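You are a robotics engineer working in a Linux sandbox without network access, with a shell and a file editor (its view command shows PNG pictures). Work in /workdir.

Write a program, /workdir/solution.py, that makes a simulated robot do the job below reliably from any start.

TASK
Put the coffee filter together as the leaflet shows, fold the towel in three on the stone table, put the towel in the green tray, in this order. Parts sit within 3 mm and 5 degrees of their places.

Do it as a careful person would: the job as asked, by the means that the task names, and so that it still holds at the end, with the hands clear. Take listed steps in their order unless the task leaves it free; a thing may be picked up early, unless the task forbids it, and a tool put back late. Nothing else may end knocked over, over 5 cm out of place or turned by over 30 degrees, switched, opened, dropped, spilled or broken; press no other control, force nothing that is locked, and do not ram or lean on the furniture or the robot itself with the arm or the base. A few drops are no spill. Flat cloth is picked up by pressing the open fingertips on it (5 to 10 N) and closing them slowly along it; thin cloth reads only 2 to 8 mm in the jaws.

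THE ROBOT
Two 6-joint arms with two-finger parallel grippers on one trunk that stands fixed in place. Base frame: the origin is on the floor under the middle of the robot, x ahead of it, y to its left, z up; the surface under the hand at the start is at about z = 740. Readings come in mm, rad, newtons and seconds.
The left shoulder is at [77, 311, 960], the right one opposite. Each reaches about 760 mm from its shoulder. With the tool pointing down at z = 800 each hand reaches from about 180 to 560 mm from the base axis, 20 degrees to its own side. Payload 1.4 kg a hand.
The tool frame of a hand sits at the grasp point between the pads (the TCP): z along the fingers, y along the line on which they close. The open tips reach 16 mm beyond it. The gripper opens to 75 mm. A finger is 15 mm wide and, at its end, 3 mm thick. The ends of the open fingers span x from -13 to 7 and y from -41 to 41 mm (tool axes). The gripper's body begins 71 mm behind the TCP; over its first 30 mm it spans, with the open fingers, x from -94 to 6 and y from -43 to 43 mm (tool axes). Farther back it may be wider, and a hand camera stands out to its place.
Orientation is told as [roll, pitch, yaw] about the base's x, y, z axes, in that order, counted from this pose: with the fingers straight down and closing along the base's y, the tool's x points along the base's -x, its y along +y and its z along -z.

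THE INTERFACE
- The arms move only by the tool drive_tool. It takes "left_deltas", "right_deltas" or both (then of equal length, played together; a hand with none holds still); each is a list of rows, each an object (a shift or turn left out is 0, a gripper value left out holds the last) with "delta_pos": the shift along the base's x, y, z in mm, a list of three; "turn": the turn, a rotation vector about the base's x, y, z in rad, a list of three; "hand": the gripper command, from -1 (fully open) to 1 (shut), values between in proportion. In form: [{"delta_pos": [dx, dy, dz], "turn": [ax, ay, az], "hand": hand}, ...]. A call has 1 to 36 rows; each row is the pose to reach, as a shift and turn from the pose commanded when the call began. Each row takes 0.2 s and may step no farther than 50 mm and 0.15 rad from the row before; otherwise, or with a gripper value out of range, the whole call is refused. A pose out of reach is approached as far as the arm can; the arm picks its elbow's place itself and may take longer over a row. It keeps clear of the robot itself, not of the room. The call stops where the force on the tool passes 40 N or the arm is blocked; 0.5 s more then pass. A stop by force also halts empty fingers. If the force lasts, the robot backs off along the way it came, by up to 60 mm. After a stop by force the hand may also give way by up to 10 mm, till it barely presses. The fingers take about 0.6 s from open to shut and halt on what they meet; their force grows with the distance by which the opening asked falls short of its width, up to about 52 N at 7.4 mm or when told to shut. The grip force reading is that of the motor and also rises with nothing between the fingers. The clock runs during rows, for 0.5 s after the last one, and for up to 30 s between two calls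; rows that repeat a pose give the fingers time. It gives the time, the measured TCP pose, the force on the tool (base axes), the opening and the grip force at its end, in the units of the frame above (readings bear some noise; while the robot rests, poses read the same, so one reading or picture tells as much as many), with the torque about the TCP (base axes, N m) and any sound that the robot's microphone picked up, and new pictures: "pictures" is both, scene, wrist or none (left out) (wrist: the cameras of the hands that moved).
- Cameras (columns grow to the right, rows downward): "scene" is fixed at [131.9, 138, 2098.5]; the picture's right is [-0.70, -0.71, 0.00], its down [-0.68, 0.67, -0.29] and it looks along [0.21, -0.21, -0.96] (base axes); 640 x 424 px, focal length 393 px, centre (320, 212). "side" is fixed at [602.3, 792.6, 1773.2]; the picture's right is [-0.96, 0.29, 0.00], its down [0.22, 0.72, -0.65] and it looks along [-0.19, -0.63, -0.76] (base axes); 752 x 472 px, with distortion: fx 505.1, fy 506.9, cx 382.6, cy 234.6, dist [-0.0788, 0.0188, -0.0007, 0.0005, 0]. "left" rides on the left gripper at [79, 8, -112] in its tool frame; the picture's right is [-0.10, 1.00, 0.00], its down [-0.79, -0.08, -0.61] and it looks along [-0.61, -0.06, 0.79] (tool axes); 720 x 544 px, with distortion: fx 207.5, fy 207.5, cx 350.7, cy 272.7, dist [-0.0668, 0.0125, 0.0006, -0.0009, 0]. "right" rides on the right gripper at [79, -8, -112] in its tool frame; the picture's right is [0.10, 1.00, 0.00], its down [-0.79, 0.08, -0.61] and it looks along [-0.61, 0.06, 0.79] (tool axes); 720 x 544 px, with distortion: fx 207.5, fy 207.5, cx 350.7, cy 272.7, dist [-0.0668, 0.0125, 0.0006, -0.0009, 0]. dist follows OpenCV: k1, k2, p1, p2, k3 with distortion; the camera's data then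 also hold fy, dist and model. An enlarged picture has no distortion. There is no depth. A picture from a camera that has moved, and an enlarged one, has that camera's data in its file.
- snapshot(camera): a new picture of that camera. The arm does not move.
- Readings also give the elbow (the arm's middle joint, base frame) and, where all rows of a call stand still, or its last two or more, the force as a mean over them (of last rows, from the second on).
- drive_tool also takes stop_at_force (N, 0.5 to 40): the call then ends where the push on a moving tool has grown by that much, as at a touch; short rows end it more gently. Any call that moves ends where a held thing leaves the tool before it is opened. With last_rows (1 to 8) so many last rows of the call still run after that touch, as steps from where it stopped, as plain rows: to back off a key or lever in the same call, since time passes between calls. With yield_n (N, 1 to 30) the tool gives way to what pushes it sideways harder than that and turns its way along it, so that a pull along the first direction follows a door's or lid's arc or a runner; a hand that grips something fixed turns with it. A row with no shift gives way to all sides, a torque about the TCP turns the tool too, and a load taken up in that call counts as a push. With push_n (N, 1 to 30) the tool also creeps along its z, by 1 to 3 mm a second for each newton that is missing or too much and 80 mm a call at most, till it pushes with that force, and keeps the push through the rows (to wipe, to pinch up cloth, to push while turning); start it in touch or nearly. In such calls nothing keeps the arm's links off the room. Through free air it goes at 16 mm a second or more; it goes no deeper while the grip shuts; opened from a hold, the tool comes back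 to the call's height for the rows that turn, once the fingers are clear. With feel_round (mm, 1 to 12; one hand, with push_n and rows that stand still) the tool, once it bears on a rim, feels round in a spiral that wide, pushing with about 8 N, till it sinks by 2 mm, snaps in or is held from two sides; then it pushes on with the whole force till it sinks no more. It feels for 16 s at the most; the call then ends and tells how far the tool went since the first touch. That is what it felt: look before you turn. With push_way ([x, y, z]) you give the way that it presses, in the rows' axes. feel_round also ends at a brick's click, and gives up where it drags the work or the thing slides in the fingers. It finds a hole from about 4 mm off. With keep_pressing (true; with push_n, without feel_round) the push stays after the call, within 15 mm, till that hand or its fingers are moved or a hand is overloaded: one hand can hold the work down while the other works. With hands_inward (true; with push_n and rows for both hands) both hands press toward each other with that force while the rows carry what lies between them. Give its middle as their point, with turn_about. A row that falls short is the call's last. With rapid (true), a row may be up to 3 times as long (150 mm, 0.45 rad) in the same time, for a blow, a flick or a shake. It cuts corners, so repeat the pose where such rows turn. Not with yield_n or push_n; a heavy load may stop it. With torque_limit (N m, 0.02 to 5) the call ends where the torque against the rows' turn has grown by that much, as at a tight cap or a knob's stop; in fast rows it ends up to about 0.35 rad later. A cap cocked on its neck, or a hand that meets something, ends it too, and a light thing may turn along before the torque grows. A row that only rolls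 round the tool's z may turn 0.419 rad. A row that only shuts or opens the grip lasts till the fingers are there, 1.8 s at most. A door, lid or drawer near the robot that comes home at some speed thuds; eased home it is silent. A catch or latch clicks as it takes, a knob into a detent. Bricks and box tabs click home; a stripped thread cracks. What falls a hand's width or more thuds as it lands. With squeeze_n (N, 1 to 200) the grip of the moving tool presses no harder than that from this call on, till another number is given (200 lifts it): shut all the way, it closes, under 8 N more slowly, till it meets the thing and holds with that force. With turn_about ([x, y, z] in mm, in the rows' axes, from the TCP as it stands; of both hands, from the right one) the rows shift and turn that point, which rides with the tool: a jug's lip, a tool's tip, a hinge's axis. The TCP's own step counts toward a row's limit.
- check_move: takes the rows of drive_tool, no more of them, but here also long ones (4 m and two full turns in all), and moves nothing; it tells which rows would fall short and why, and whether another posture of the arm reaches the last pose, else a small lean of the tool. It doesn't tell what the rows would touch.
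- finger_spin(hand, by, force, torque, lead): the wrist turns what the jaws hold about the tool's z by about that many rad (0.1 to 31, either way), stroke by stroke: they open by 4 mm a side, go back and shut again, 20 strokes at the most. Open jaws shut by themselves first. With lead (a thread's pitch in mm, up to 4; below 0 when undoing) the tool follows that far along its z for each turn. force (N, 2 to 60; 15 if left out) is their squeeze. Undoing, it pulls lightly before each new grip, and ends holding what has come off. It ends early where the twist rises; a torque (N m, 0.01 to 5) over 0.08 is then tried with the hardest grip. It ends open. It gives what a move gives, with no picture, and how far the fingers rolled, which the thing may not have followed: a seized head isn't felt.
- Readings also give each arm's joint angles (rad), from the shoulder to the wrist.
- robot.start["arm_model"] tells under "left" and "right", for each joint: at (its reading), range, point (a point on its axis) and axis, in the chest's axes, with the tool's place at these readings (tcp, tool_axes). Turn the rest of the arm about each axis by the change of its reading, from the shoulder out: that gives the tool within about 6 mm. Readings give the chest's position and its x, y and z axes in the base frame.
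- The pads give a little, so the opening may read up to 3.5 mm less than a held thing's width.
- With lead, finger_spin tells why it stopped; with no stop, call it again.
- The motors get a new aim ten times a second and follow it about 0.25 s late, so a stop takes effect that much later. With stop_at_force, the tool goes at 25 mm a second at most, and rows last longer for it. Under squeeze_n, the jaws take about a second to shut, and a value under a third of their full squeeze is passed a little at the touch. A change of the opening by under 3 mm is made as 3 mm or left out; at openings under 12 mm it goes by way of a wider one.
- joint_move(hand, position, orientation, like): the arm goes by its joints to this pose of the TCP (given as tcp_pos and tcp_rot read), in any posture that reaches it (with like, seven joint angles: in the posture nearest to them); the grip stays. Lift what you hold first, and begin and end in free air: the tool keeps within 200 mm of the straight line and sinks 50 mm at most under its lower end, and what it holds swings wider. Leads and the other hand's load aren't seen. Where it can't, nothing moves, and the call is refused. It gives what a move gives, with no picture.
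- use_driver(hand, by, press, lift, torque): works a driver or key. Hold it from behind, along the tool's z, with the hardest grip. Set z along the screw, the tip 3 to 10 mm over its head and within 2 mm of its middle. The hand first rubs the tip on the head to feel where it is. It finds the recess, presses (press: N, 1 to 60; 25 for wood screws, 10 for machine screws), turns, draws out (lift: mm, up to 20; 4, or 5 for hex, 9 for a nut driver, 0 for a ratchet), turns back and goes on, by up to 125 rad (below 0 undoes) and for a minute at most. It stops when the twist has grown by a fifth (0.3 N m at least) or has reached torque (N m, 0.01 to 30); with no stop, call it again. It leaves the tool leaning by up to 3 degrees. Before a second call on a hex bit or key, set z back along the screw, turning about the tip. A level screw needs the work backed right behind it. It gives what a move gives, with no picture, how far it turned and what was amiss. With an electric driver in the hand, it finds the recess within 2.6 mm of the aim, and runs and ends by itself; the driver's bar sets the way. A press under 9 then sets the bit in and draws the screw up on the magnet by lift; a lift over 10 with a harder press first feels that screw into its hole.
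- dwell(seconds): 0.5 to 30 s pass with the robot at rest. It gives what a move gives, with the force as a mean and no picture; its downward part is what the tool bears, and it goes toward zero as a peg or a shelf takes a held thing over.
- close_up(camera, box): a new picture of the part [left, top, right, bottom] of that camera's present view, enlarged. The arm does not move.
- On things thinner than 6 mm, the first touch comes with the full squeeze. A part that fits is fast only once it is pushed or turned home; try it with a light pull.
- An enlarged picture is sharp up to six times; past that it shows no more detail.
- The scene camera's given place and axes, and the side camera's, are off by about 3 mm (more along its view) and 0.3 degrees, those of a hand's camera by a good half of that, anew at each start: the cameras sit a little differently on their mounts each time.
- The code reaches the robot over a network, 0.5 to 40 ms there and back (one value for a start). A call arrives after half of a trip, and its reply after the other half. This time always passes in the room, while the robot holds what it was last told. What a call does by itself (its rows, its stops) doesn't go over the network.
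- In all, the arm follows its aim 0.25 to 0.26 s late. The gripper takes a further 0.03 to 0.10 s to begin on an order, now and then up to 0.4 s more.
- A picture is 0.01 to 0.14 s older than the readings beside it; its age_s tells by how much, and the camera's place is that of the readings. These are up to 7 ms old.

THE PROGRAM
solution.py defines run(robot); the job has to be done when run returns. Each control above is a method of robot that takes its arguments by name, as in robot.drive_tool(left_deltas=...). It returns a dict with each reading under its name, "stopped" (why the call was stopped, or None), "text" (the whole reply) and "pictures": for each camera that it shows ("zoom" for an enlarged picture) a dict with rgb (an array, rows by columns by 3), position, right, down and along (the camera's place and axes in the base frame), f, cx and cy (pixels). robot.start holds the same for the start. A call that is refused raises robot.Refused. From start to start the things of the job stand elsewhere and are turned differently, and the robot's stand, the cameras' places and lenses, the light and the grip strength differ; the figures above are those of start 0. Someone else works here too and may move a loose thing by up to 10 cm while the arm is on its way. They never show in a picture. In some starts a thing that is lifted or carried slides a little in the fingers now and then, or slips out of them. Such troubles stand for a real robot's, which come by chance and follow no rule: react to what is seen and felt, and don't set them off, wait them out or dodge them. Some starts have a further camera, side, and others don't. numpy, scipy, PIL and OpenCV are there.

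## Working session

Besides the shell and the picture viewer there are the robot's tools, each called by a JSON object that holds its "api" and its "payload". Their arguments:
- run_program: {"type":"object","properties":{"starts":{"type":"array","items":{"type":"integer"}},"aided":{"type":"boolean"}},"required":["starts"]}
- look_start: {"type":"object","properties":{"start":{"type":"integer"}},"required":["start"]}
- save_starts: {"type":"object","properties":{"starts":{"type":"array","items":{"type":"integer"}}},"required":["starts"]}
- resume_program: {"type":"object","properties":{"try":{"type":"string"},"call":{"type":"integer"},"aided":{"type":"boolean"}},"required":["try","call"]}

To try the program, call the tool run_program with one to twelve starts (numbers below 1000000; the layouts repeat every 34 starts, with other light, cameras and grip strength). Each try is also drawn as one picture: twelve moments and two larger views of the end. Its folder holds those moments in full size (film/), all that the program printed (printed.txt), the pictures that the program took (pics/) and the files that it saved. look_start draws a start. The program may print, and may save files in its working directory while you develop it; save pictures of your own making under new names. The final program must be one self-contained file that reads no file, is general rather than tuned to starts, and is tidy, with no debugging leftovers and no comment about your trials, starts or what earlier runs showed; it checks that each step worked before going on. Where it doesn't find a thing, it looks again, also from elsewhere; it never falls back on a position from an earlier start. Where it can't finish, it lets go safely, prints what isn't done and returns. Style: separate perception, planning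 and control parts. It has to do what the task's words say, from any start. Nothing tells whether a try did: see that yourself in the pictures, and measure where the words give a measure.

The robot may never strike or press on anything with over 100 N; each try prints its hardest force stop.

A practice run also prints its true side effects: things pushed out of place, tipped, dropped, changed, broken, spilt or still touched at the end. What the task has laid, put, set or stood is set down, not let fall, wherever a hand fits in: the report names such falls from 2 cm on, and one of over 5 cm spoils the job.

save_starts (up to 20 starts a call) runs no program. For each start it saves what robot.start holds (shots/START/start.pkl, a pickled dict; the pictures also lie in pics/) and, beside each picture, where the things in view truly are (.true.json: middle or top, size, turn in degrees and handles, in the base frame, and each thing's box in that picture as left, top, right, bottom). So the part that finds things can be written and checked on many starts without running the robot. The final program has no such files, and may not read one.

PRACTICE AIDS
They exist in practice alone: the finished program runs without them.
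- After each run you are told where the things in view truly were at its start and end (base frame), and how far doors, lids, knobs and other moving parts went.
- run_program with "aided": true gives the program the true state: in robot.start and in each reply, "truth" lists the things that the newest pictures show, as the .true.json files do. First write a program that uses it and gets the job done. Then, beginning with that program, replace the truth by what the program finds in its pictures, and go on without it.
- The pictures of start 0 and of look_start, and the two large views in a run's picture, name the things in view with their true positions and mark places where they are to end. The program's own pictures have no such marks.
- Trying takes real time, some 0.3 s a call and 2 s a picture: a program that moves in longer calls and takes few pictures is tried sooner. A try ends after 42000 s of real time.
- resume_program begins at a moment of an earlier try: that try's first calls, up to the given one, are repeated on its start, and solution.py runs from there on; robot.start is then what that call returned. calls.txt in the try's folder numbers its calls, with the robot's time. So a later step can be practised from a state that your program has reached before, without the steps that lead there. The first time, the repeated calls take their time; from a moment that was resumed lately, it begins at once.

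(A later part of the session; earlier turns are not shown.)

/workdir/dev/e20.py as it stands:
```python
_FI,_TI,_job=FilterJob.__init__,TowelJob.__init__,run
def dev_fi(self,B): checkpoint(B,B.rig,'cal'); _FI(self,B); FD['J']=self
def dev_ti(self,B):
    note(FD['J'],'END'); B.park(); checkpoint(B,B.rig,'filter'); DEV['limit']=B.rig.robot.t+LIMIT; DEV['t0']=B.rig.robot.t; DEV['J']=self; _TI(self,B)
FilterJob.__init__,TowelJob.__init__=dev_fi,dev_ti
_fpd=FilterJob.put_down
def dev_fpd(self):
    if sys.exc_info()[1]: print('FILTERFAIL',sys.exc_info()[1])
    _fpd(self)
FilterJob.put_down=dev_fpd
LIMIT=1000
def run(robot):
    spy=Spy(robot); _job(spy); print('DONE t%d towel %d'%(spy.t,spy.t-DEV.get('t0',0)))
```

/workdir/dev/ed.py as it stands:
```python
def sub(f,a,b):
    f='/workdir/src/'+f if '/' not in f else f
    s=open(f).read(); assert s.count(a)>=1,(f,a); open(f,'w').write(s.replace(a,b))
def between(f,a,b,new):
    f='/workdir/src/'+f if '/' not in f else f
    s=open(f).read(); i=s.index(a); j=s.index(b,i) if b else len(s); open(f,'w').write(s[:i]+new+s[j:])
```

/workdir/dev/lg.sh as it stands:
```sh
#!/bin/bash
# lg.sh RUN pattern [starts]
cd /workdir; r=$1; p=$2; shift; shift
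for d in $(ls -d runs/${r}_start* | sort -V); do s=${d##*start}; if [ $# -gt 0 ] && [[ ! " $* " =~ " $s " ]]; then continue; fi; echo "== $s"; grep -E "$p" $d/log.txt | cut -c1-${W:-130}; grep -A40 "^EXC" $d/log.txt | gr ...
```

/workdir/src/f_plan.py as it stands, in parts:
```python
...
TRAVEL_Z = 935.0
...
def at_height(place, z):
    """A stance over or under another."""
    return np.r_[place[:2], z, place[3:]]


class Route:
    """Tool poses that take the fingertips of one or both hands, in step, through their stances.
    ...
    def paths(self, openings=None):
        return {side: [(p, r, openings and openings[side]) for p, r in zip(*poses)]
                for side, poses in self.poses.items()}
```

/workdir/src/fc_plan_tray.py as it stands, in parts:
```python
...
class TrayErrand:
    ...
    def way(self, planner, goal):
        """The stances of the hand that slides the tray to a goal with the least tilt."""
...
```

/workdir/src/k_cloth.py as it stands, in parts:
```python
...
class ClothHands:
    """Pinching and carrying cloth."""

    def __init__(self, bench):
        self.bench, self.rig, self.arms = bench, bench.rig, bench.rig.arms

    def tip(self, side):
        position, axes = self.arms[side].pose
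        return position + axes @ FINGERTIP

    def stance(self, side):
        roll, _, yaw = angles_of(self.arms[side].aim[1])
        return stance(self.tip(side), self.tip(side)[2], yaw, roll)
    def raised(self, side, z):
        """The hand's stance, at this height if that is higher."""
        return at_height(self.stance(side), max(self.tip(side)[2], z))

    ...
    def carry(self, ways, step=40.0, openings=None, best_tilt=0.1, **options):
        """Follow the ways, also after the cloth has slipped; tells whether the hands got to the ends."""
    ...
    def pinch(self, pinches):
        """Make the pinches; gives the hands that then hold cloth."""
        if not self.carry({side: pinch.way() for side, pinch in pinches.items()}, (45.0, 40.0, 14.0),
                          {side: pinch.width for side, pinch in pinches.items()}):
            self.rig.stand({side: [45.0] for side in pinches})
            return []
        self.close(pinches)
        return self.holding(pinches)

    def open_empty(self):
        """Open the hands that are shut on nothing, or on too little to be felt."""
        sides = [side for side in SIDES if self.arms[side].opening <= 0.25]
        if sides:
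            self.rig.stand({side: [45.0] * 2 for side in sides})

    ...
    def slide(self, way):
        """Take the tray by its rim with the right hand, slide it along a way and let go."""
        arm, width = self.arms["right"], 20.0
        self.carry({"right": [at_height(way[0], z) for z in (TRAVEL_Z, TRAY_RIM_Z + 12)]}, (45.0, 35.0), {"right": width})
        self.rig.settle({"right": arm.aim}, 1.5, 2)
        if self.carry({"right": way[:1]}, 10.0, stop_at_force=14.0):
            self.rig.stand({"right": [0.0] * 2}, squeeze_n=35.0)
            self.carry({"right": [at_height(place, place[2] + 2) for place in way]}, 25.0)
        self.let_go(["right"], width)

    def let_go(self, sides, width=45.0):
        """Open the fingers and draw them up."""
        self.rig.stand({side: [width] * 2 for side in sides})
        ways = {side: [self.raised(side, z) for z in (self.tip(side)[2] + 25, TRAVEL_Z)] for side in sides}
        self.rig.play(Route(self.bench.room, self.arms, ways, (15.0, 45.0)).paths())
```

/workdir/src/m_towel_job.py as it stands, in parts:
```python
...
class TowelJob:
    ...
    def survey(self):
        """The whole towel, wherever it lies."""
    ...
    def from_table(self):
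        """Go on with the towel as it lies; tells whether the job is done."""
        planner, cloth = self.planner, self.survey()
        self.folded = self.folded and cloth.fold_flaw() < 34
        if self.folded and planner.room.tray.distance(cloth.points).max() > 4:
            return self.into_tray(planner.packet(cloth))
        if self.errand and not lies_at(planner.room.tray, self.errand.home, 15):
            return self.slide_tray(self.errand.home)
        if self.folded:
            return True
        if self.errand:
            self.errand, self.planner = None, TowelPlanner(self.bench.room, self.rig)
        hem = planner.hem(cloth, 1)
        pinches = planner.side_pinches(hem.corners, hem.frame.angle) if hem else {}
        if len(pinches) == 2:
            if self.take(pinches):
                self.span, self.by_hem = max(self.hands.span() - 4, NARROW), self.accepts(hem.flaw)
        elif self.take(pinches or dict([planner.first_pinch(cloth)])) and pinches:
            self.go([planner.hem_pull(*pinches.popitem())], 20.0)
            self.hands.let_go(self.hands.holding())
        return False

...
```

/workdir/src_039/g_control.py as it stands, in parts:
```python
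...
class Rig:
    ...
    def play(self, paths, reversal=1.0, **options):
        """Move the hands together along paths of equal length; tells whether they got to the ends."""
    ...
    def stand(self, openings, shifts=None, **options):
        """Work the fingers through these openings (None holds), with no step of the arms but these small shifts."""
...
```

{"api": "run_program", "payload": {"starts": [76,77,78,79,80,81,83,84,85,86], "aided": true}}

```text
start 76: the program ran to its end; ended at 1311 s after 943 calls; force stops 0; side effects: checked towel is still touched; picture: runs/040_start76/film.png
truly, at the start (base frame, mm): plain filter cup middle [592.0, 291.0, 775.0], turned -130.0 degrees; pierced filter chamber middle [322.0, 299.0, 782.0], turned -100.0 degrees; filter plunger middle [340.0, 187.0, 773.0], turned -34.0 degrees; filter lid middle [496.0, 195.0, 760.0], turned -77.0 degrees; towel middle [377.0, -43.0, 763.0], its own corners [[439.0, -45.0, 741.0], [417.0, -132.0, 741.0], [411.0, -130.0, 741.0], [278.0, -28.0, 741.0]], 20% lying open; stone table top [595.0, -50.0, 740.0], turned -90.0 degrees; towel tray top [418.0, -310.0, 744.0], turned -82.0 degrees; coffee filter board middle [436.0, 255.0, 744.0], turned -80.0 degrees; green tray middle [418.0, -310.0, 751.0], turned -82.0 degrees
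truly, at the end (base frame, mm): plain filter cup middle [467.0, 268.0, 777.0], turned -168.0 degrees; pierced filter chamber middle [467.0, 267.0, 833.0], turned -105.0 degrees; filter plunger middle [466.0, 267.0, 831.0], turned -17.0 degrees; filter lid middle [468.0, 268.0, 873.0], turned -68.0 degrees; towel middle [401.0, 4.0, 744.0], its own corners [[429.0, -138.0, 749.0], [406.0, 123.0, 754.0], [514.0, 128.0, 755.0], [529.0, -78.0, 741.0]], 59% lying open; stone table top [595.0, -50.0, 740.0], turned -90.0 degrees; towel tray top [418.0, -310.0, 744.0], turned -82.0 degrees; green tray middle [418.0, -310.0, 751.0], turned -82.0 degrees; coffee filter board middle [436.0, 255.0, 744.0], turned -80.0 degrees; coffee filter leaflet middle [866.0, 213.0, 873.0], turned -91.0 degrees; snack board middle [630.0, 435.0, 504.0], turned -90.0 degrees; soya carton middle [668.0, 435.0, 524.0], turned -90.0 degrees

start 77: the program ran to its end; ended at 1282 s after 942 calls; force stops 0; side effects: checked towel is still touched; picture: runs/040_start77/film.png
truly, at the start (base frame, mm): plain filter cup middle [554.0, 297.0, 777.0], turned -171.0 degrees; pierced filter chamber middle [398.0, 247.0, 782.0], turned 94.0 degrees; filter plunger middle [271.0, 202.0, 770.0], turned 70.0 degrees; filter lid middle [291.0, 314.0, 759.0], turned -177.0 degrees; towel middle [346.0, -33.0, 758.0], its own corners [[423.0, -17.0, 741.0], [453.0, -107.0, 741.0], [405.0, -119.0, 772.0], [238.0, -23.0, 750.0]], 25% lying open; stone table top [595.0, -50.0, 740.0], turned -90.0 degrees; towel tray top [453.0, -388.0, 744.0], turned -81.0 degrees; coffee filter board middle [433.0, 249.0, 744.0], turned -86.0 degrees; green tray middle [453.0, -388.0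, 751.0], turned -81.0 degrees
truly, at the end (base frame, mm): plain filter cup middle [479.0, 277.0, 777.0], turned -173.0 degrees; pierced filter chamber middle [480.0, 277.0, 833.0], turned 97.0 degrees; filter plunger middle [478.0, 277.0, 831.0], turned 149.0 degrees; filter lid middle [480.0, 276.0, 873.0], turned 121.0 degrees; towel middle [422.0, -5.0, 743.0], its own corners [[455.0, 120.0, 749.0], [443.0, -128.0, 748.0], [566.0, -139.0, 741.0], [546.0, 139.0, 741.0]], 62% lying open; stone table top [595.0, -50.0, 740.0], turned -90.0 degrees; towel tray top [453.0, -388.0, 744.0], turned -81.0 degrees; coffee filter board middle [433.0, 249.0, 744.0], turned -86.0 degrees; green tray middle [453.0, -388.0, 751.0], turned -81.0 degrees

start 78: the program ran to its end; ended at 1288 s after 896 calls; force stops 0; side effects: checked towel is still touched; picture: runs/040_start78/film.png
truly, at the start (base frame, mm): plain filter cup middle [511.0, 220.0, 777.0], turned -24.0 degrees; pierced filter chamber middle [294.0, 216.0, 782.0], turned -155.0 degrees; filter plunger middle [509.0, 129.0, 771.0], turned 77.0 degrees; filter lid middle [414.0, 207.0, 761.0], turned 88.0 degrees; towel middle [448.0, -122.0, 766.0], its own corners [[490.0, -137.0, 741.0], [479.0, -233.0, 741.0], [466.0, -190.0, 757.0], [443.0, 1.0, 741.0]], 18% lying open; stone table top [545.0, -100.0, 740.0], turned -90.0 degrees; towel tray top [386.0, -439.0, 744.0], turned -104.0 degrees; coffee filter board middle [379.0, 208.0, 744.0], turned -92.0 degrees; green tray middle [386.0, -439.0, 751.0], turned -104.0 degrees
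truly, at the end (base frame, mm): plain filter cup middle [484.0, 237.0, 777.0], turned -9.0 degrees; pierced filter chamber middle [484.0, 237.0, 833.0], turned -109.0 degrees; filter plunger middle [483.0, 236.0, 831.0], turned 90.0 degrees; filter lid middle [485.0, 237.0, 873.0], turned 70.0 degrees; towel middle [299.0, -80.0, 748.0], its own corners [[368.0, -297.0, 747.0], [331.0, -188.0, 743.0], [320.0, 117.0, 756.0], [386.0, 66.0, 760.0]], 56% lying open; stone table top [545.0, -100.0, 740.0], turned -90.0 degrees; towel tray top [386.0, -439.0, 744.0], turned -104.0 degrees; green tray middle [386.0, -439.0, 751.0], turned -104.0 degrees; coffee filter board middle [379.0, 208.0, 744.0], turned -92.0 degrees

start 79: the program ran to its end; ended at 1365 s after 1036 calls; force stops 0; side effects: checked towel is still touched; picture: runs/040_start79/film.png
truly, at the start (base frame, mm): plain filter cup middle [534.0, 152.0, 777.0], turned 88.0 degrees; pierced filter chamber middle [382.0, 264.0, 782.0], turned 58.0 degrees; filter plunger middle [221.0, 244.0, 770.0], turned -57.0 degrees; filter lid middle [521.0, 233.0, 761.0], turned 69.0 degrees; towel middle [434.0, -112.0, 762.0], its own corners [[481.0, -129.0, 741.0], [442.0, -219.0, 741.0], [453.0, -206.0, 752.0], [454.0, 2.0, 741.0]], 21% lying open; stone table top [545.0, -100.0, 740.0], turned -90.0 degrees; towel tray top [370.0, -419.0, 744.0], turned -86.0 degrees; green tray middle [370.0, -419.0, 751.0], turned -86.0 degrees; coffee filter board middle [385.0, 204.0, 744.0], turned -89.0 degrees
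truly, at the end (base frame, mm): plain filter cup middle [454.0, 204.0, 777.0], turned 91.0 degrees; pierced filter chamber middle [454.0, 205.0, 833.0], turned 52.0 degrees; filter plunger middle [456.0, 205.0, 831.0], turned -64.0 degrees; filter lid middle [455.0, 205.0, 873.0], turned 76.0 degrees; towel middle [325.0, -3.0, 750.0], its own corners [[287.0, 14.0, 741.0], [369.0, 123.0, 765.0], [479.0, 73.0, 752.0], [414.0, -150.0, 763.0]], 49% lying open; stone table top [545.0, -100.0, 740.0], turned -90.0 degrees; towel tray top [370.0, -419.0, 744.0], turned -86.0 degrees; coffee filter board middle [386.0, 204.0, 744.0], turned -89.0 degrees; green tray middle [370.0, -419.0, 751.0], turned -86.0 degrees

start 80: the program ran to its end; ended at 1348 s after 930 calls; force stops 0; side effects: checked towel is still touched; picture: runs/040_start80/film.png
truly, at the start (base frame, mm): plain filter cup middle [502.0, 265.0, 777.0], turned 50.0 degrees; pierced filter chamber middle [341.0, 327.0, 782.0], turned 78.0 degrees; filter plunger middle [239.0, 368.0, 773.0], turned 149.0 degrees; filter lid middle [492.0, 373.0, 758.0], turned -17.0 degrees; towel middle [447.0, -10.0, 764.0], its own corners [[492.0, -22.0, 741.0], [464.0, -126.0, 741.0], [477.0, -89.0, 764.0], [478.0, 102.0, 741.0]], 21% lying open; stone table top [545.0, 0.0, 740.0], turned -90.0 degrees; towel tray top [337.0, -246.0, 744.0], turned -89.0 degrees; green tray middle [337.0, -246.0, 751.0], turned -89.0 degrees; coffee filter board middle [375.0, 320.0, 744.0], turned -102.0 degrees
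truly, at the end (base frame, mm): plain filter cup middle [494.0, 289.0, 777.0], turned 31.0 degrees; pierced filter chamber middle [494.0, 289.0, 833.0], turned 73.0 degrees; filter plunger middle [495.0, 289.0, 831.0], turned 54.0 degrees; filter lid middle [494.0, 289.0, 873.0], turned -30.0 degrees; towel middle [360.0, 36.0, 744.0], its own corners [[366.0, -92.0, 753.0], [387.0, 150.0, 775.0], [495.0, 163.0, 742.0], [472.0, -81.0, 741.0]], 57% lying open; stone table top [545.0, 0.0, 740.0], turned -90.0 degrees; towel tray top [337.0, -246.0, 744.0], turned -89.0 degrees; green tray middle [337.0, -246.0, 751.0], turned -89.0 degrees; coffee filter board middle [375.0, 320.0, 744.0], turned -102.0 degrees; mint chutney pot middle [465.0, 485.0, 523.0], turned -90.0 degrees; coffee filter leaflet middle [808.0, 198.0, 873.0], turned -89.0 degrees; tomato chutney pot middle [540.0, 485.0, 523.0], turned -90.0 degrees

start 81: the program ran to its end; ended at 1301 s after 932 calls; force stops 0; side effects: checked towel is still touched; picture: runs/040_start81/film.png
truly, at the start (base frame, mm): plain filter cup middle [590.0, 328.0, 775.0], turned 15.0 degrees; pierced filter chamber middle [496.0, 327.0, 782.0], turned 87.0 degrees; filter plunger middle [287.0, 407.0, 773.0], turned 166.0 degrees; filter lid middle [318.0, 296.0, 759.0], turned 180.0 degrees; towel middle [381.0, 87.0, 769.0], its own corners [[437.0, 78.0, 741.0], [448.0, -15.0, 741.0], [449.0, 23.0, 771.0], [369.0, 187.0, 741.0]], 17% lying open; stone table top [595.0, 50.0, 740.0], turned -90.0 degrees; towel tray top [450.0, -303.0, 744.0], turned -104.0 degrees; coffee filter board middle [425.0, 373.0, 744.0], turned -89.0 degrees; green tray middle [450.0, -303.0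, 751.0], turned -104.0 degrees
truly, at the end (base frame, mm): plain filter cup middle [464.0, 392.0, 777.0], turned 1.0 degrees; pierced filter chamber middle [465.0, 392.0, 833.0], turned 107.0 degrees; filter plunger middle [465.0, 391.0, 831.0], turned 129.0 degrees; filter lid middle [465.0, 392.0, 873.0], turned -141.0 degrees; towel middle [355.0, 5.0, 751.0], its own corners [[301.0, -181.0, 800.0], [458.0, -83.0, 753.0], [299.0, 175.0, 749.0], [383.0, 98.0, 743.0]], 35% lying open; stone table top [595.0, 50.0, 740.0], turned -90.0 degrees; towel tray top [450.0, -303.0, 744.0], turned -104.0 degrees; green tray middle [450.0, -303.0, 751.0], turned -104.0 degrees; coffee filter board middle [425.0, 373.0, 744.0], turned -89.0 degrees

start 83: the program ran to its end; ended at 1324 s after 963 calls; force stops 0; side effects: checked towel is still touched; picture: runs/040_start83/film.png
truly, at the start (base frame, mm): plain filter cup middle [548.0, 228.0, 777.0], turned -107.0 degrees; pierced filter chamber middle [373.0, 297.0, 782.0], turned -158.0 degrees; filter plunger middle [290.0, 302.0, 773.0], turned -64.0 degrees; filter lid middle [472.0, 285.0, 761.0], turned 83.0 degrees; towel middle [516.0, -39.0, 763.0], its own corners [[563.0, -44.0, 741.0], [525.0, -153.0, 741.0], [543.0, -118.0, 765.0], [554.0, 100.0, 741.0]], 21% lying open; stone table top [595.0, -50.0, 740.0], turned -90.0 degrees; towel tray top [411.0, -299.0, 744.0], turned -96.0 degrees; green tray middle [411.0, -299.0, 751.0], turned -96.0 degrees; coffee filter board middle [438.0, 290.0, 744.0], turned -97.0 degrees
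truly, at the end (base frame, mm): plain filter cup middle [534.0, 318.0, 777.0], turned -98.0 degrees; pierced filter chamber middle [533.0, 318.0, 833.0], turned -156.0 degrees; filter plunger middle [531.0, 317.0, 831.0], turned -29.0 degrees; filter lid middle [533.0, 318.0, 873.0], turned 51.0 degrees; towel middle [424.0, -181.0, 763.0], its own corners [[319.0, -208.0, 796.0], [525.0, -283.0, 745.0], [367.0, -73.0, 741.0], [448.0, -237.0, 745.0]], 27% lying open; stone table top [595.0, -50.0, 740.0], turned -90.0 degrees; towel tray top [411.0, -299.0, 744.0], turned -96.0 degrees; green tray middle [411.0, -299.0, 751.0], turned -96.0 degrees; coffee filter board middle [438.0, 290.0, 744.0], turned -97.0 degrees

start 84: the program ran to its end; ended at 1408 s after 1044 calls; force stops 0; side effects: checked towel is still touched; picture: runs/040_start84/film.png
truly, at the start (base frame, mm): plain filter cup middle [589.0, 187.0, 776.0], turned 110.0 degrees; pierced filter chamber middle [587.0, 276.0, 780.0], turned -50.0 degrees; filter plunger middle [294.0, 280.0, 770.0], turned -36.0 degrees; filter lid middle [326.0, 133.0, 760.0], turned 92.0 degrees; towel middle [423.0, -103.0, 759.0], its own corners [[476.0, -99.0, 741.0], [448.0, -193.0, 741.0], [430.0, -208.0, 749.0], [319.0, -25.0, 741.0]], 24% lying open; stone table top [595.0, -100.0, 740.0], turned -90.0 degrees; towel tray top [406.0, -390.0, 744.0], turned -98.0 degrees; coffee filter board middle [428.0, 210.0, 744.0], turned -87.0 degrees; green tray middle [406.0, -390.0, 751.0], turned -98.0 degrees
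truly, at the end (base frame, mm): plain filter cup middle [457.0, 209.0, 777.0], turned 104.0 degrees; pierced filter chamber middle [457.0, 208.0, 833.0], turned -63.0 degrees; filter plunger middle [456.0, 207.0, 831.0], turned 3.0 degrees; filter lid middle [457.0, 208.0, 873.0], turned 110.0 degrees; towel middle [326.0, -93.0, 755.0], its own corners [[440.0, -185.0, 757.0], [283.0, -256.0, 789.0], [393.0, 27.0, 752.0], [316.0, 103.0, 752.0]], 33% lying open; stone table top [595.0, -100.0, 740.0], turned -90.0 degrees; towel tray top [406.0, -390.0, 744.0], turned -98.0 degrees; green tray middle [406.0, -390.0, 751.0], turned -98.0 degrees; coffee filter board middle [428.0, 210.0, 744.0], turned -87.0 degrees

start 85: the program ran to its end; ended at 1345 s after 955 calls; force stops 0; side effects: checked towel is still touched; picture: runs/040_start85/film.png
truly, at the start (base frame, mm): plain filter cup middle [533.0, 164.0, 776.0], turned -52.0 degrees; pierced filter chamber middle [339.0, 163.0, 782.0], turned 92.0 degrees; filter plunger middle [216.0, 98.0, 771.0], turned 155.0 degrees; filter lid middle [409.0, 165.0, 761.0], turned 92.0 degrees; towel middle [385.0, -124.0, 770.0], its own corners [[435.0, -132.0, 741.0], [400.0, -218.0, 741.0], [434.0, -193.0, 776.0], [354.0, -11.0, 741.0]], 16% lying open; stone table top [545.0, -150.0, 740.0], turned -90.0 degrees; towel tray top [376.0, -465.0, 744.0], turned -90.0 degrees; coffee filter board middle [374.0, 164.0, 744.0], turned -88.0 degrees; green tray middle [376.0, -465.0, 751.0], turned -90.0 degrees
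truly, at the end (base frame, mm): plain filter cup middle [474.0, 197.0, 777.0], turned -50.0 degrees; pierced filter chamber middle [474.0, 196.0, 833.0], turned 104.0 degrees; filter plunger middle [472.0, 195.0, 831.0], turned 142.0 degrees; filter lid middle [475.0, 196.0, 873.0], turned 53.0 degrees; towel middle [305.0, -93.0, 756.0], its own corners [[242.0, -224.0, 863.0], [290.0, -6.0, 742.0], [445.0, 34.0, 757.0], [460.0, -187.0, 741.0]], 63% lying open; stone table top [545.0, -150.0, 740.0], turned -90.0 degrees; towel tray top [376.0, -465.0, 744.0], turned -90.0 degrees; coffee filter board middle [374.0, 164.0, 744.0], turned -88.0 degrees; green tray middle [376.0, -465.0, 751.0], turned -90.0 degrees; coffee filter leaflet middle [829.0, 109.0, 873.0], turned -88.0 degrees; snack board middle [580.0, 335.0, 504.0], turned -90.0 degrees; soya carton middle [618.0, 335.0, 524.0], turned -90.0 degrees

start 86: the program ran to its end; ended at 1352 s after 990 calls; force stops 0; side effects: checked towel is still touched; picture: runs/040_start86/film.png
truly, at the start (base frame, mm): plain filter cup middle [522.0, 301.0, 777.0], turned 0.0 degrees; pierced filter chamber middle [450.0, 219.0, 778.0], turned 78.0 degrees; filter plunger middle [273.0, 354.0, 773.0], turned -101.0 degrees; filter lid middle [354.0, 268.0, 761.0], turned 75.0 degrees; towel middle [335.0, 17.0, 764.0], its own corners [[394.0, 20.0, 741.0], [385.0, -72.0, 741.0], [361.0, -94.0, 742.0], [269.0, 21.0, 757.0]], 18% lying open; stone table top [545.0, 0.0, 740.0], turned -90.0 degrees; towel tray top [370.0, -239.0, 744.0], turned -105.0 degrees; coffee filter board middle [385.0, 307.0, 744.0], turned -94.0 degrees; green tray middle [370.0, -239.0, 751.0],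 turned -105.0 degrees
truly, at the end (base frame, mm): plain filter cup middle [488.0, 305.0, 777.0], turned 13.0 degrees; pierced filter chamber middle [488.0, 305.0, 833.0], turned 94.0 degrees; filter plunger middle [486.0, 305.0, 831.0], turned -163.0 degrees; filter lid middle [488.0, 305.0, 873.0], turned 81.0 degrees; towel middle [376.0, 64.0, 743.0], its own corners [[392.0, -76.0, 743.0], [391.0, 184.0, 743.0], [511.0, 165.0, 771.0], [486.0, -62.0, 741.0]], 61% lying open; stone table top [545.0, 0.0, 740.0], turned -90.0 degrees; towel tray top [370.0, -239.0, 744.0], turned -105.0 degrees; green tray middle [370.0, -239.0, 751.0], turned -105.0 degrees; coffee filter board middle [385.0, 307.0, 744.0], turned -94.0 degrees; coffee filter leaflet middle [828.0, 235.0, 873.0], turned -94.0 degrees
```

```bash
cd /workdir; W=170 dev/lg.sh 040 'TROUBLE|PACKET|TRAY|WIPE|DONE|FILTERFAIL' 76 77 78 86
```

```text
== 76
WIPE #352 turn_back [2.3, 2.9] span 241 hem before 234 after 277 z [ 3 11]
WIPE #484 turn_back [2.5, 1.9] span 244 hem before 239 after 262 z [6 1]
WIPE #625 turn_back [2.7, 2.5] span 242 hem before 238 after 262 z [15  1]
WIPE #771 turn_back [2.1, 2.1] span 262 hem before 256 after 273 z [13  1]
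WIPE #918 turn_back [2.7, 2.1] span 243 hem before 239 after 267 z [10  9]
    spy=Spy(robot); _job(spy); print('DONE t%d towel %d'%(spy.t,spy.t-DEV.get('t0',0)))
run>run>run>run>dev_g>    if J.rig.robot.t>DEV.get('limit',1e9)+60: raise SystemError('time')>SystemError: time>
== 77
WIPE #370 turn_back [1.8, 2.8] span 264 hem before 260 after 269 z [6 6]
WIPE #530 turn_back [1.8, 2.1] span 271 hem before 268 after 274 z [4 1]
WIPE #625 turn_back [2.4, 2.4] span 259 hem before 266 after 268 z [8 1]
WIPE #721 turn_back [2.4, 2.1] span 248 hem before 259 after 263 z [3 1]
WIPE #819 turn_back [2.4, 1.8] span 248 hem before 259 after 266 z [3 1]
WIPE #919 turn_back [2.1, 1.8] span 260 hem before 243 after 265 z [8 1]
    spy=Spy(robot); _job(spy); print('DONE t%d towel %d'%(spy.t,spy.t-DEV.get('t0',0)))
run>run>run>run>dev_g>    if J.rig.robot.t>DEV.get('limit',1e9)+60: raise SystemError('time')>SystemError: time>
== 78
WIPE #424 turn_back [3.2, 2.0] span 259 hem before 264 after 281 z [4 6]
WIPE #690 turn_back [2.8, 2.0] span 243 hem before 249 after 267 z [4 4]
WIPE #805 turn_back [2.4, 8.4] span 224 hem before 237 after 274 z [ 3 11]
    spy=Spy(robot); _job(spy); print('DONE t%d towel %d'%(spy.t,spy.t-DEV.get('t0',0)))
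run>run>run>run>dev_g>    if J.rig.robot.t>DEV.get('limit',1e9)+60: raise SystemError('time')>SystemError: time>
== 86
WIPE #451 turn_back [2.2, 3.2] span 224 hem before 218 after 274 z [9 7]
WIPE #596 turn_back [2.0, 2.5] span 245 hem before 236 after 254 z [14  2]
WIPE #666 turn_back [2.0, 3.5] span 224 hem before 217 after 231 z [23 14]
WIPE #771 turn_back [2.0, 3.0] span 249 hem before 249 after 256 z [6 1]
WIPE #868 turn_back [2.5, 10.0] span 227 hem before 221 after 242 z [11  3]
WIPE #968 turn_back [2.2, 2.0] span 266 hem before 257 after 263 z [3 3]
    spy=Spy(robot); _job(spy); print('DONE t%d towel %d'%(spy.t,spy.t-DEV.get('t0',0)))
run>run>run>run>dev_g>    if J.rig.robot.t>DEV.get('limit',1e9)+60: raise SystemError('time')>SystemError: time>
```

```bash
cd /workdir; W=200 dev/lg.sh 040 'LOOK|PINCH|SPREAD|WIPE' 77 | sed -n 1,60p
```

```text
== 77
LOOK #229 surv [[-168, 2, 1], [-140, -87, 1], [-189, -98, 32], [-353, 1, 10]] [185, 94, 58, 193] 0.25 800.0 hems [] 
PINCH #233 left tip V- b29 w62 op 9.8 tilt 0.19 err [-1.6 -2.  -1.1]
LOOK #242 one_ [[-251, 63, 9], [-203, 115, 167], [-152, 55, 13], [-253, 29, 1]] [34, 173, 172, 104] 0.23 944.0 hems [] 
PINCH #246 right tip V- b41 w48 op 2.8 tilt 0.11 err [-1.3  0.8  2.6]
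SPREAD #252 340 339 {'left': (1, 38, 2.4), 'right': (2, 105, 2.4)} [(329, 2.4), (344, 6.7)] hang 225 of 302
LOOK #255 both [[-99, 145, 1], [-211, 156, 39], [-222, -113, 3], [-214, -204, 1]] [367, 118, 273, 90] 0.51 812.0 hems [] 
LOOK #261 chan [[-90, 152, 1], [-213, 185, 45], [-234, -97, 2], [-247, -178, 1]] [366, 135, 287, 81] 0.6 812.0 hems [] 
PINCH #265 right flat V- b51 w36 op 2.1 tilt 0.49 err [ 8.7 -5.5  1.4]
SPREAD #271 195 195 {'left': (1, 41, 2.4), 'right': (0, 19, 2.1)} [(190, 2.0), (200, 6.1)] hang 329 of 407
LOOK #275 both [[-265, -103, 84], [-245, 67, 116], [-138, -16, 1], [-67, -45, 13]] [217, 175, 178, 76] 0.41 881.0 hems [] 
LOOK #281 chan [[-278, -117, 86], [-199, 52, 9], [-138, -14, 1], [-71, -35, 13]] [234, 202, 91, 70] 0.42 865.0 hems [] 
PINCH #284 left end V- b49 w48 op 11.9 tilt 0.14 err [ 1.8 -3.7 -1.6]
SPREAD #297 195 371 {'left': (2, 93, 2.8), 'right': (0, 20, 2.1)} [(357, 1.7), (376, 4.2)] hang 182 of 406
LOOK #300 both [[-249, -187, 18], [-166, -146, 1], [-206, 219, 36], [-198, 116, 15]] [308, 94, 369, 105] 0.41 810.0 hems [] 
LOOK #313 one_ [[-137, -31, 2], [-185, 56, 1], [-192, 126, 88], [-222, 113, 72]] [181, 100, 111, 36] 0.25 944.0 hems [] 
LOOK #321 surv [[-138, -32, 1], [-186, 56, 1], [-193, 167, 2], [-226, 137, 1]] [191, 101, 111, 45] 0.3 801.0 hems [] 
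PINCH #324 left flat V- b48 w36 op 2.1 tilt 0.16 err [-0.6  3.7 -1.2]
LOOK #332 one_ [[-202, 135, 217], [-128, 112, 1], [-203, -125, 1], [-192, 33, 3]] [237, 229, 249, 159] 0.32 957.0 hems [] 
PINCH #334 right tip V- b46 w48 op 2.8 tilt 0.14 err [2.6 3.  0.3]
SPREAD #341 370 424 {'left': (0, 23, 2.4), 'right': (2, 16, 3.5)} [(410, 2.0), (429, 5.6)] hang 189 of 281
LOOK #344 both [[-238, 203, 56], [-135, 12, 2], [-269, -205, 38], [-118, -55, 1]] [290, 223, 258, 216] 0.42 797.0 hems [] 
LOOK #349 chan [[-296, 147, 1], [-144, -5, 2], [-272, -206, 38], [-120, -70, 1]] [280, 216, 241, 207] 0.44 800.0 hems [] 
PINCH #351 left flat V- b49 w36 op 2.1 tilt 0.34 err [ 9.7 -2.7  1.2]
SPREAD #360 195 262 {'left': (3, 15, 1.8), 'right': (2, 17, 2.8)} [(260, 2.9), (267, 4.3)] hang 331 of 411
LOOK #363 both [[-64, 101, 7], [-91, -180, 3], [-288, -132, 107], [-259, 131, 102]] [219, 283, 227, 266] 0.61 864.0 hems [(281, 2, 0, 1)] 
WIPE #370 turn_back [1.8, 2.8] span 264 hem before 260 after 269 z [6 6]
SPREAD #382 262 449 {'left': (0, 429, 19.9), 'right': (1, 401, 19.9)} [(431, 0.7), (454, 1.0)] hang 401 of 404
LOOK #385 both [[-65, 66, 7], [-90, -216, 3], [-166, -197, 6], [-125, 68, 6]] [60, 284, 78, 269] 0.52 762.0 hems [(280, 1, 4, 0)] 
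LOOK #390 chan [[-65, 66, 7], [-90, -216, 3], [-166, -197, 6], [-125, 68, 6]] [60, 284, 78, 269] 0.52 762.0 hems [] 
PINCH #393 left flat V- b52 w36 op 1.8 tilt 0.15 err [ 5.8 -4.8 -3. ]
SPREAD #409 195 453 {'left': (0, 30, 1.8), 'right': (1, 431, 19.9)} [(435, 0.2), (458, 0.9)] hang 389 of 405
LOOK #412 both [[-234, 217, 57], [-58, 91, 1], [-144, 189, 1], [-94, 257, 59]] [145, 222, 130, 102] 0.28 799.0 hems [(280, 1, 0, -1)] 
LOOK #417 chan [[-237, 230, 59], [-57, 90, 1], [-144, 189, 1], [-96, 257, 59]] [144, 235, 131, 101] 0.28 799.0 hems [(280, 1, 10, 16)] 
PINCH #420 right end V- b46 w48 op 1.8 tilt 0.50 err [9.1 0.8 1.1]
SPREAD #428 195 246 {'left': (0, 30, 1.8), 'right': (1, 14, 1.8)} [(241, 1.7), (251, 3.6)] hang 385 of 405
LOOK #432 both [[-262, 119, 129], [-262, -135, 97], [29, -91, 1], [-92, 117, 3]] [211, 256, 310, 241] 0.76 869.0 hems [] 
LOOK #437 chan [[-265, 136, 132], [-229, -95, 3], [25, -92, 1], [-92, 118, 3]] [217, 267, 254, 241] 0.72 872.0 hems [] 
PINCH #439 right flat V- b46 w36 op 2.4 tilt 0.40 err [ 9.4  1.1 -1.4]
SPREAD #455 195 444 {'left': (0, 30, 2.1), 'right': (2, 16, 2.4)} [(429, 2.2), (449, 3.7)] hang 185 of 405
LOOK #458 both [[-234, 213, 56], [-157, 74, 11], [-234, -218, 39], [-116, -46, 1]] [290, 164, 304, 212] 0.4 798.0 hems [(280, 1, 10, -1)] 
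LOOK #463 chan [[-252, 202, 26], [-162, 65, 10], [-240, -225, 40], [-111, -54, 1]] [294, 164, 303, 218] 0.44 797.0 hems [] 
PINCH #465 left flat V- b54 w36 op 2.1 tilt 0.29 err [ 8.8 -1.2  0.3]
SPREAD #473 195 241 {'left': (3, 28, 2.4), 'right': (2, 14, 2.4)} [(233, 2.7), (246, 5.0)] hang 356 of 407
LOOK #477 both [[-30, 123, 1], [-82, -141, 1], [-260, -123, 107], [-265, 117, 128]] [267, 269, 208, 241] 0.65 868.0 hems [] 
LOOK #482 chan [[-37, 125, 1], [-81, -141, 1], [-264, -134, 108], [-233, 73, 2]] [202, 269, 212, 235] 0.62 863.0 hems [] 
PINCH #485 left flat V- b50 w36 op 1.8 tilt 0.14 err [ 6.4  0.7 -2.6]
SPREAD #501 195 447 {'left': (0, 21, 1.8), 'right': (2, 14, 2.4)} [(431, 2.7), (452, 3.7)] hang 202 of 406
LOOK #504 both [[-256, 229, 13], [-115, 46, 1], [-234, -216, 38], [-276, -17, 2]] [248, 231, 291, 206] 0.37 800.0 hems [] 
LOOK #509 chan [[-252, 221, 14], [-113, 50, 1], [-215, -206, 8], [-281, -1, 2]] [225, 221, 276, 215] 0.43 796.0 hems [] 
PINCH #511 right flat V- b48 w36 op 2.1 tilt 0.16 err [ 2.6 -6.  -0.6]
SPREAD #520 195 269 {'left': (0, 22, 1.8), 'right': (1, 6, 2.1)} [(261, 2.1), (274, 3.3)] hang 368 of 406
LOOK #523 both [[-282, 131, 80], [-281, -136, 108], [-27, -136, 4], [-45, 141, 1]] [249, 269, 274, 278] 0.7 863.0 hems [(279, 2, 0, 0)] 
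WIPE #530 turn_back [1.8, 2.1] span 271 hem before 268 after 274 z [4 1]
SPREAD #541 269 432 {'left': (3, 411, 19.9), 'right': (1, 414, 19.9)} [(412, 0.6), (437, 1.0)] hang 402 of 403
LOOK #544 both [[-193, 128, 4], [-143, -141, 1], [-26, -133, 2], [-51, 147, 1]] [142, 274, 116, 281] 0.61 759.0 hems [(283, 2, 0, 0), (280, 2, 14, 98)] 
LOOK #549 chan [[-193, 128, 4], [-143, -141, 1], [-26, -133, 2], [-51, 147, 1]] [142, 274, 116, 281] 0.61 759.0 hems [] 
PINCH #552 right flat V- b64 w36 op 7.0 tilt 0.13 err [ 3.   0.8 -0.8]
SPREAD #568 195 455 {'left': (1, 455, 19.9), 'right': (1, 8, 2.1)} [(434, 0.5), (460, 0.3)] hang 404 of 405
LOOK #571 both [[-29, -300, 5], [-255, -218, 40], [-156, -296, 43], [-147, -158, 1]] [184, 243, 126, 144] 0.34 796.0 hems [] 
```

```bash
cd /workdir/dev; cat > /tmp/p.py <<'E'
from ed import *
between('k_cloth.py','    def let_go(self',None,'''    def let_go(self, sides, width=WIDE):
        """Open the fingers so far, draw them up and open them wide."""
        self.rig.stand({side: [width] * 2 for side in sides})
        ways = {side: [self.raised(side, z) for z in (self.tip(side)[2] + 25, TRAVEL_Z)] for side in sides}
        self.rig.play(Route(self.bench.room, self.arms, ways, (15.0, 45.0)).paths())
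        if width < self.WIDE:
            self.rig.stand({side: [self.WIDE] * 2 for side in sides})
''')
sub('k_cloth.py','''    """Pinching and carrying cloth."""
''','''    """Pinching and carrying cloth."""

    WIDE = 45.0
''')
sub('k_cloth.py','[45.0] for side in pinches','[self.WIDE] for side in pinches')
sub('k_cloth.py','[45.0] * 2 for side in sides','[self.WIDE] * 2 for side in sides')
sub('./e20.py','LIMIT=1000','LIMIT=650')
E
PYTHONPATH=.:$PYTHONPATH python3 /tmp/p.py; ./mk.sh harness.py cl0.py cl1.py fl.py tw.py e20.py; python3 undefined.py; cd ..; W=170 dev/lg.sh 040 'TROUBLE|FILTERFAIL|CHECKPOINT filter' | grep -v 'run>\|spy='
```

```text
name draw_cloth 2714
attrs {'co_name': 2801, 'ModuleType': 2609, 'f_code': 2801, 'mid': 2644, 'snapshot': 2685, 'dwell': 1542, 'drive_tool': 1598, 'format_exc': 2824, 'check_move': 1668, 'extract_tb': 2760}
== 76
CHECKPOINT filter 246
== 77
CHECKPOINT filter 226
== 78
CHECKPOINT filter 233
== 79
CHECKPOINT filter 294
== 80
CHECKPOINT filter 282
== 81
CHECKPOINT filter 243
== 83
CHECKPOINT filter 255
== 84
CHECKPOINT filter 338
== 85
CHECKPOINT filter 284
== 86
CHECKPOINT filter 303
```

```bash
cd /workdir/dev; cat > /tmp/p.py <<'E'
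from ed import *
sub('m_towel_job.py','''        planner, cloth = self.planner, self.survey()
''','''        cloth, planner = self.survey(), self.planner
''')
sub('k_cloth.py','''        if self.carry({"right": way[:1]}, 10.0, stop_at_force=14.0):
            self.rig.stand({"right": [0.0] * 2}, squeeze_n=35.0)
            self.carry({"right": [at_height(place, place[2] + 2) for place in way]}, 25.0)
        self.let_go(["right"], width)
''','''        try:
            if self.carry({"right": way[:1]}, 10.0, stop_at_force=14.0):
                self.rig.stand({"right": [0.0] * 2}, squeeze_n=35.0)
                self.carry({"right": [at_height(place, place[2] + 2) for place in way]}, 25.0)
        finally:
            self.let_go(["right"], width)
''')
E
PYTHONPATH=.:$PYTHONPATH python3 /tmp/p.py; ./mk.sh harness.py cl0.py cl1.py fl.py tw.py e20.py; cat cl1.py | head -40
```

```text
def shot(B,H,h,tag,rad=60):
    z=B.rig.close_up(h,around(H.tip(h),rad)); im=cv2.resize(z.rgb,(360,272),interpolation=cv2.INTER_AREA); cv2.putText(im,'%s %s %.1f'%(h[0],tag,B.rig.arms[h].opening),(3,260),0,.6,(255,255,0),1); cv2.imwrite('w_%03d.png'%B.rig.robot.n,im[...,::-1])
def sshot(B,P,rad,tag):
    B.rig.rest(); side_view(B.rig.robot,P,rad); im=cv2.resize(B.rig.robot.last['pictures']['zoom']['rgb'],(433,272),interpolation=cv2.INTER_AREA)[:,36:396].copy(); cv2.putText(im,tag,(3,260),0,.6,(255,255,0),1); cv2.imwrite('w_%03d.png'%B.rig.robot.n,im[...,::-1])
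def far_pair(C):
    pair=max(((0,1),(2,3)),key=lambda p:C[p[0],0]+C[p[1],0]); i,j=sorted(pair,key=lambda i:-C[i,1]); return C[i,:2],C[j,:2]
def grab(B,H,spots,**kw):
    held=H.pinch(spots,**kw)
    for k in range(3):
        miss={h:spots[h] for h in spots if h not in held}
        if not miss: break
        print('MISS',list(miss)); H.let_go(list(miss)); held+=H.pinch(miss,**kw)
    return held
```

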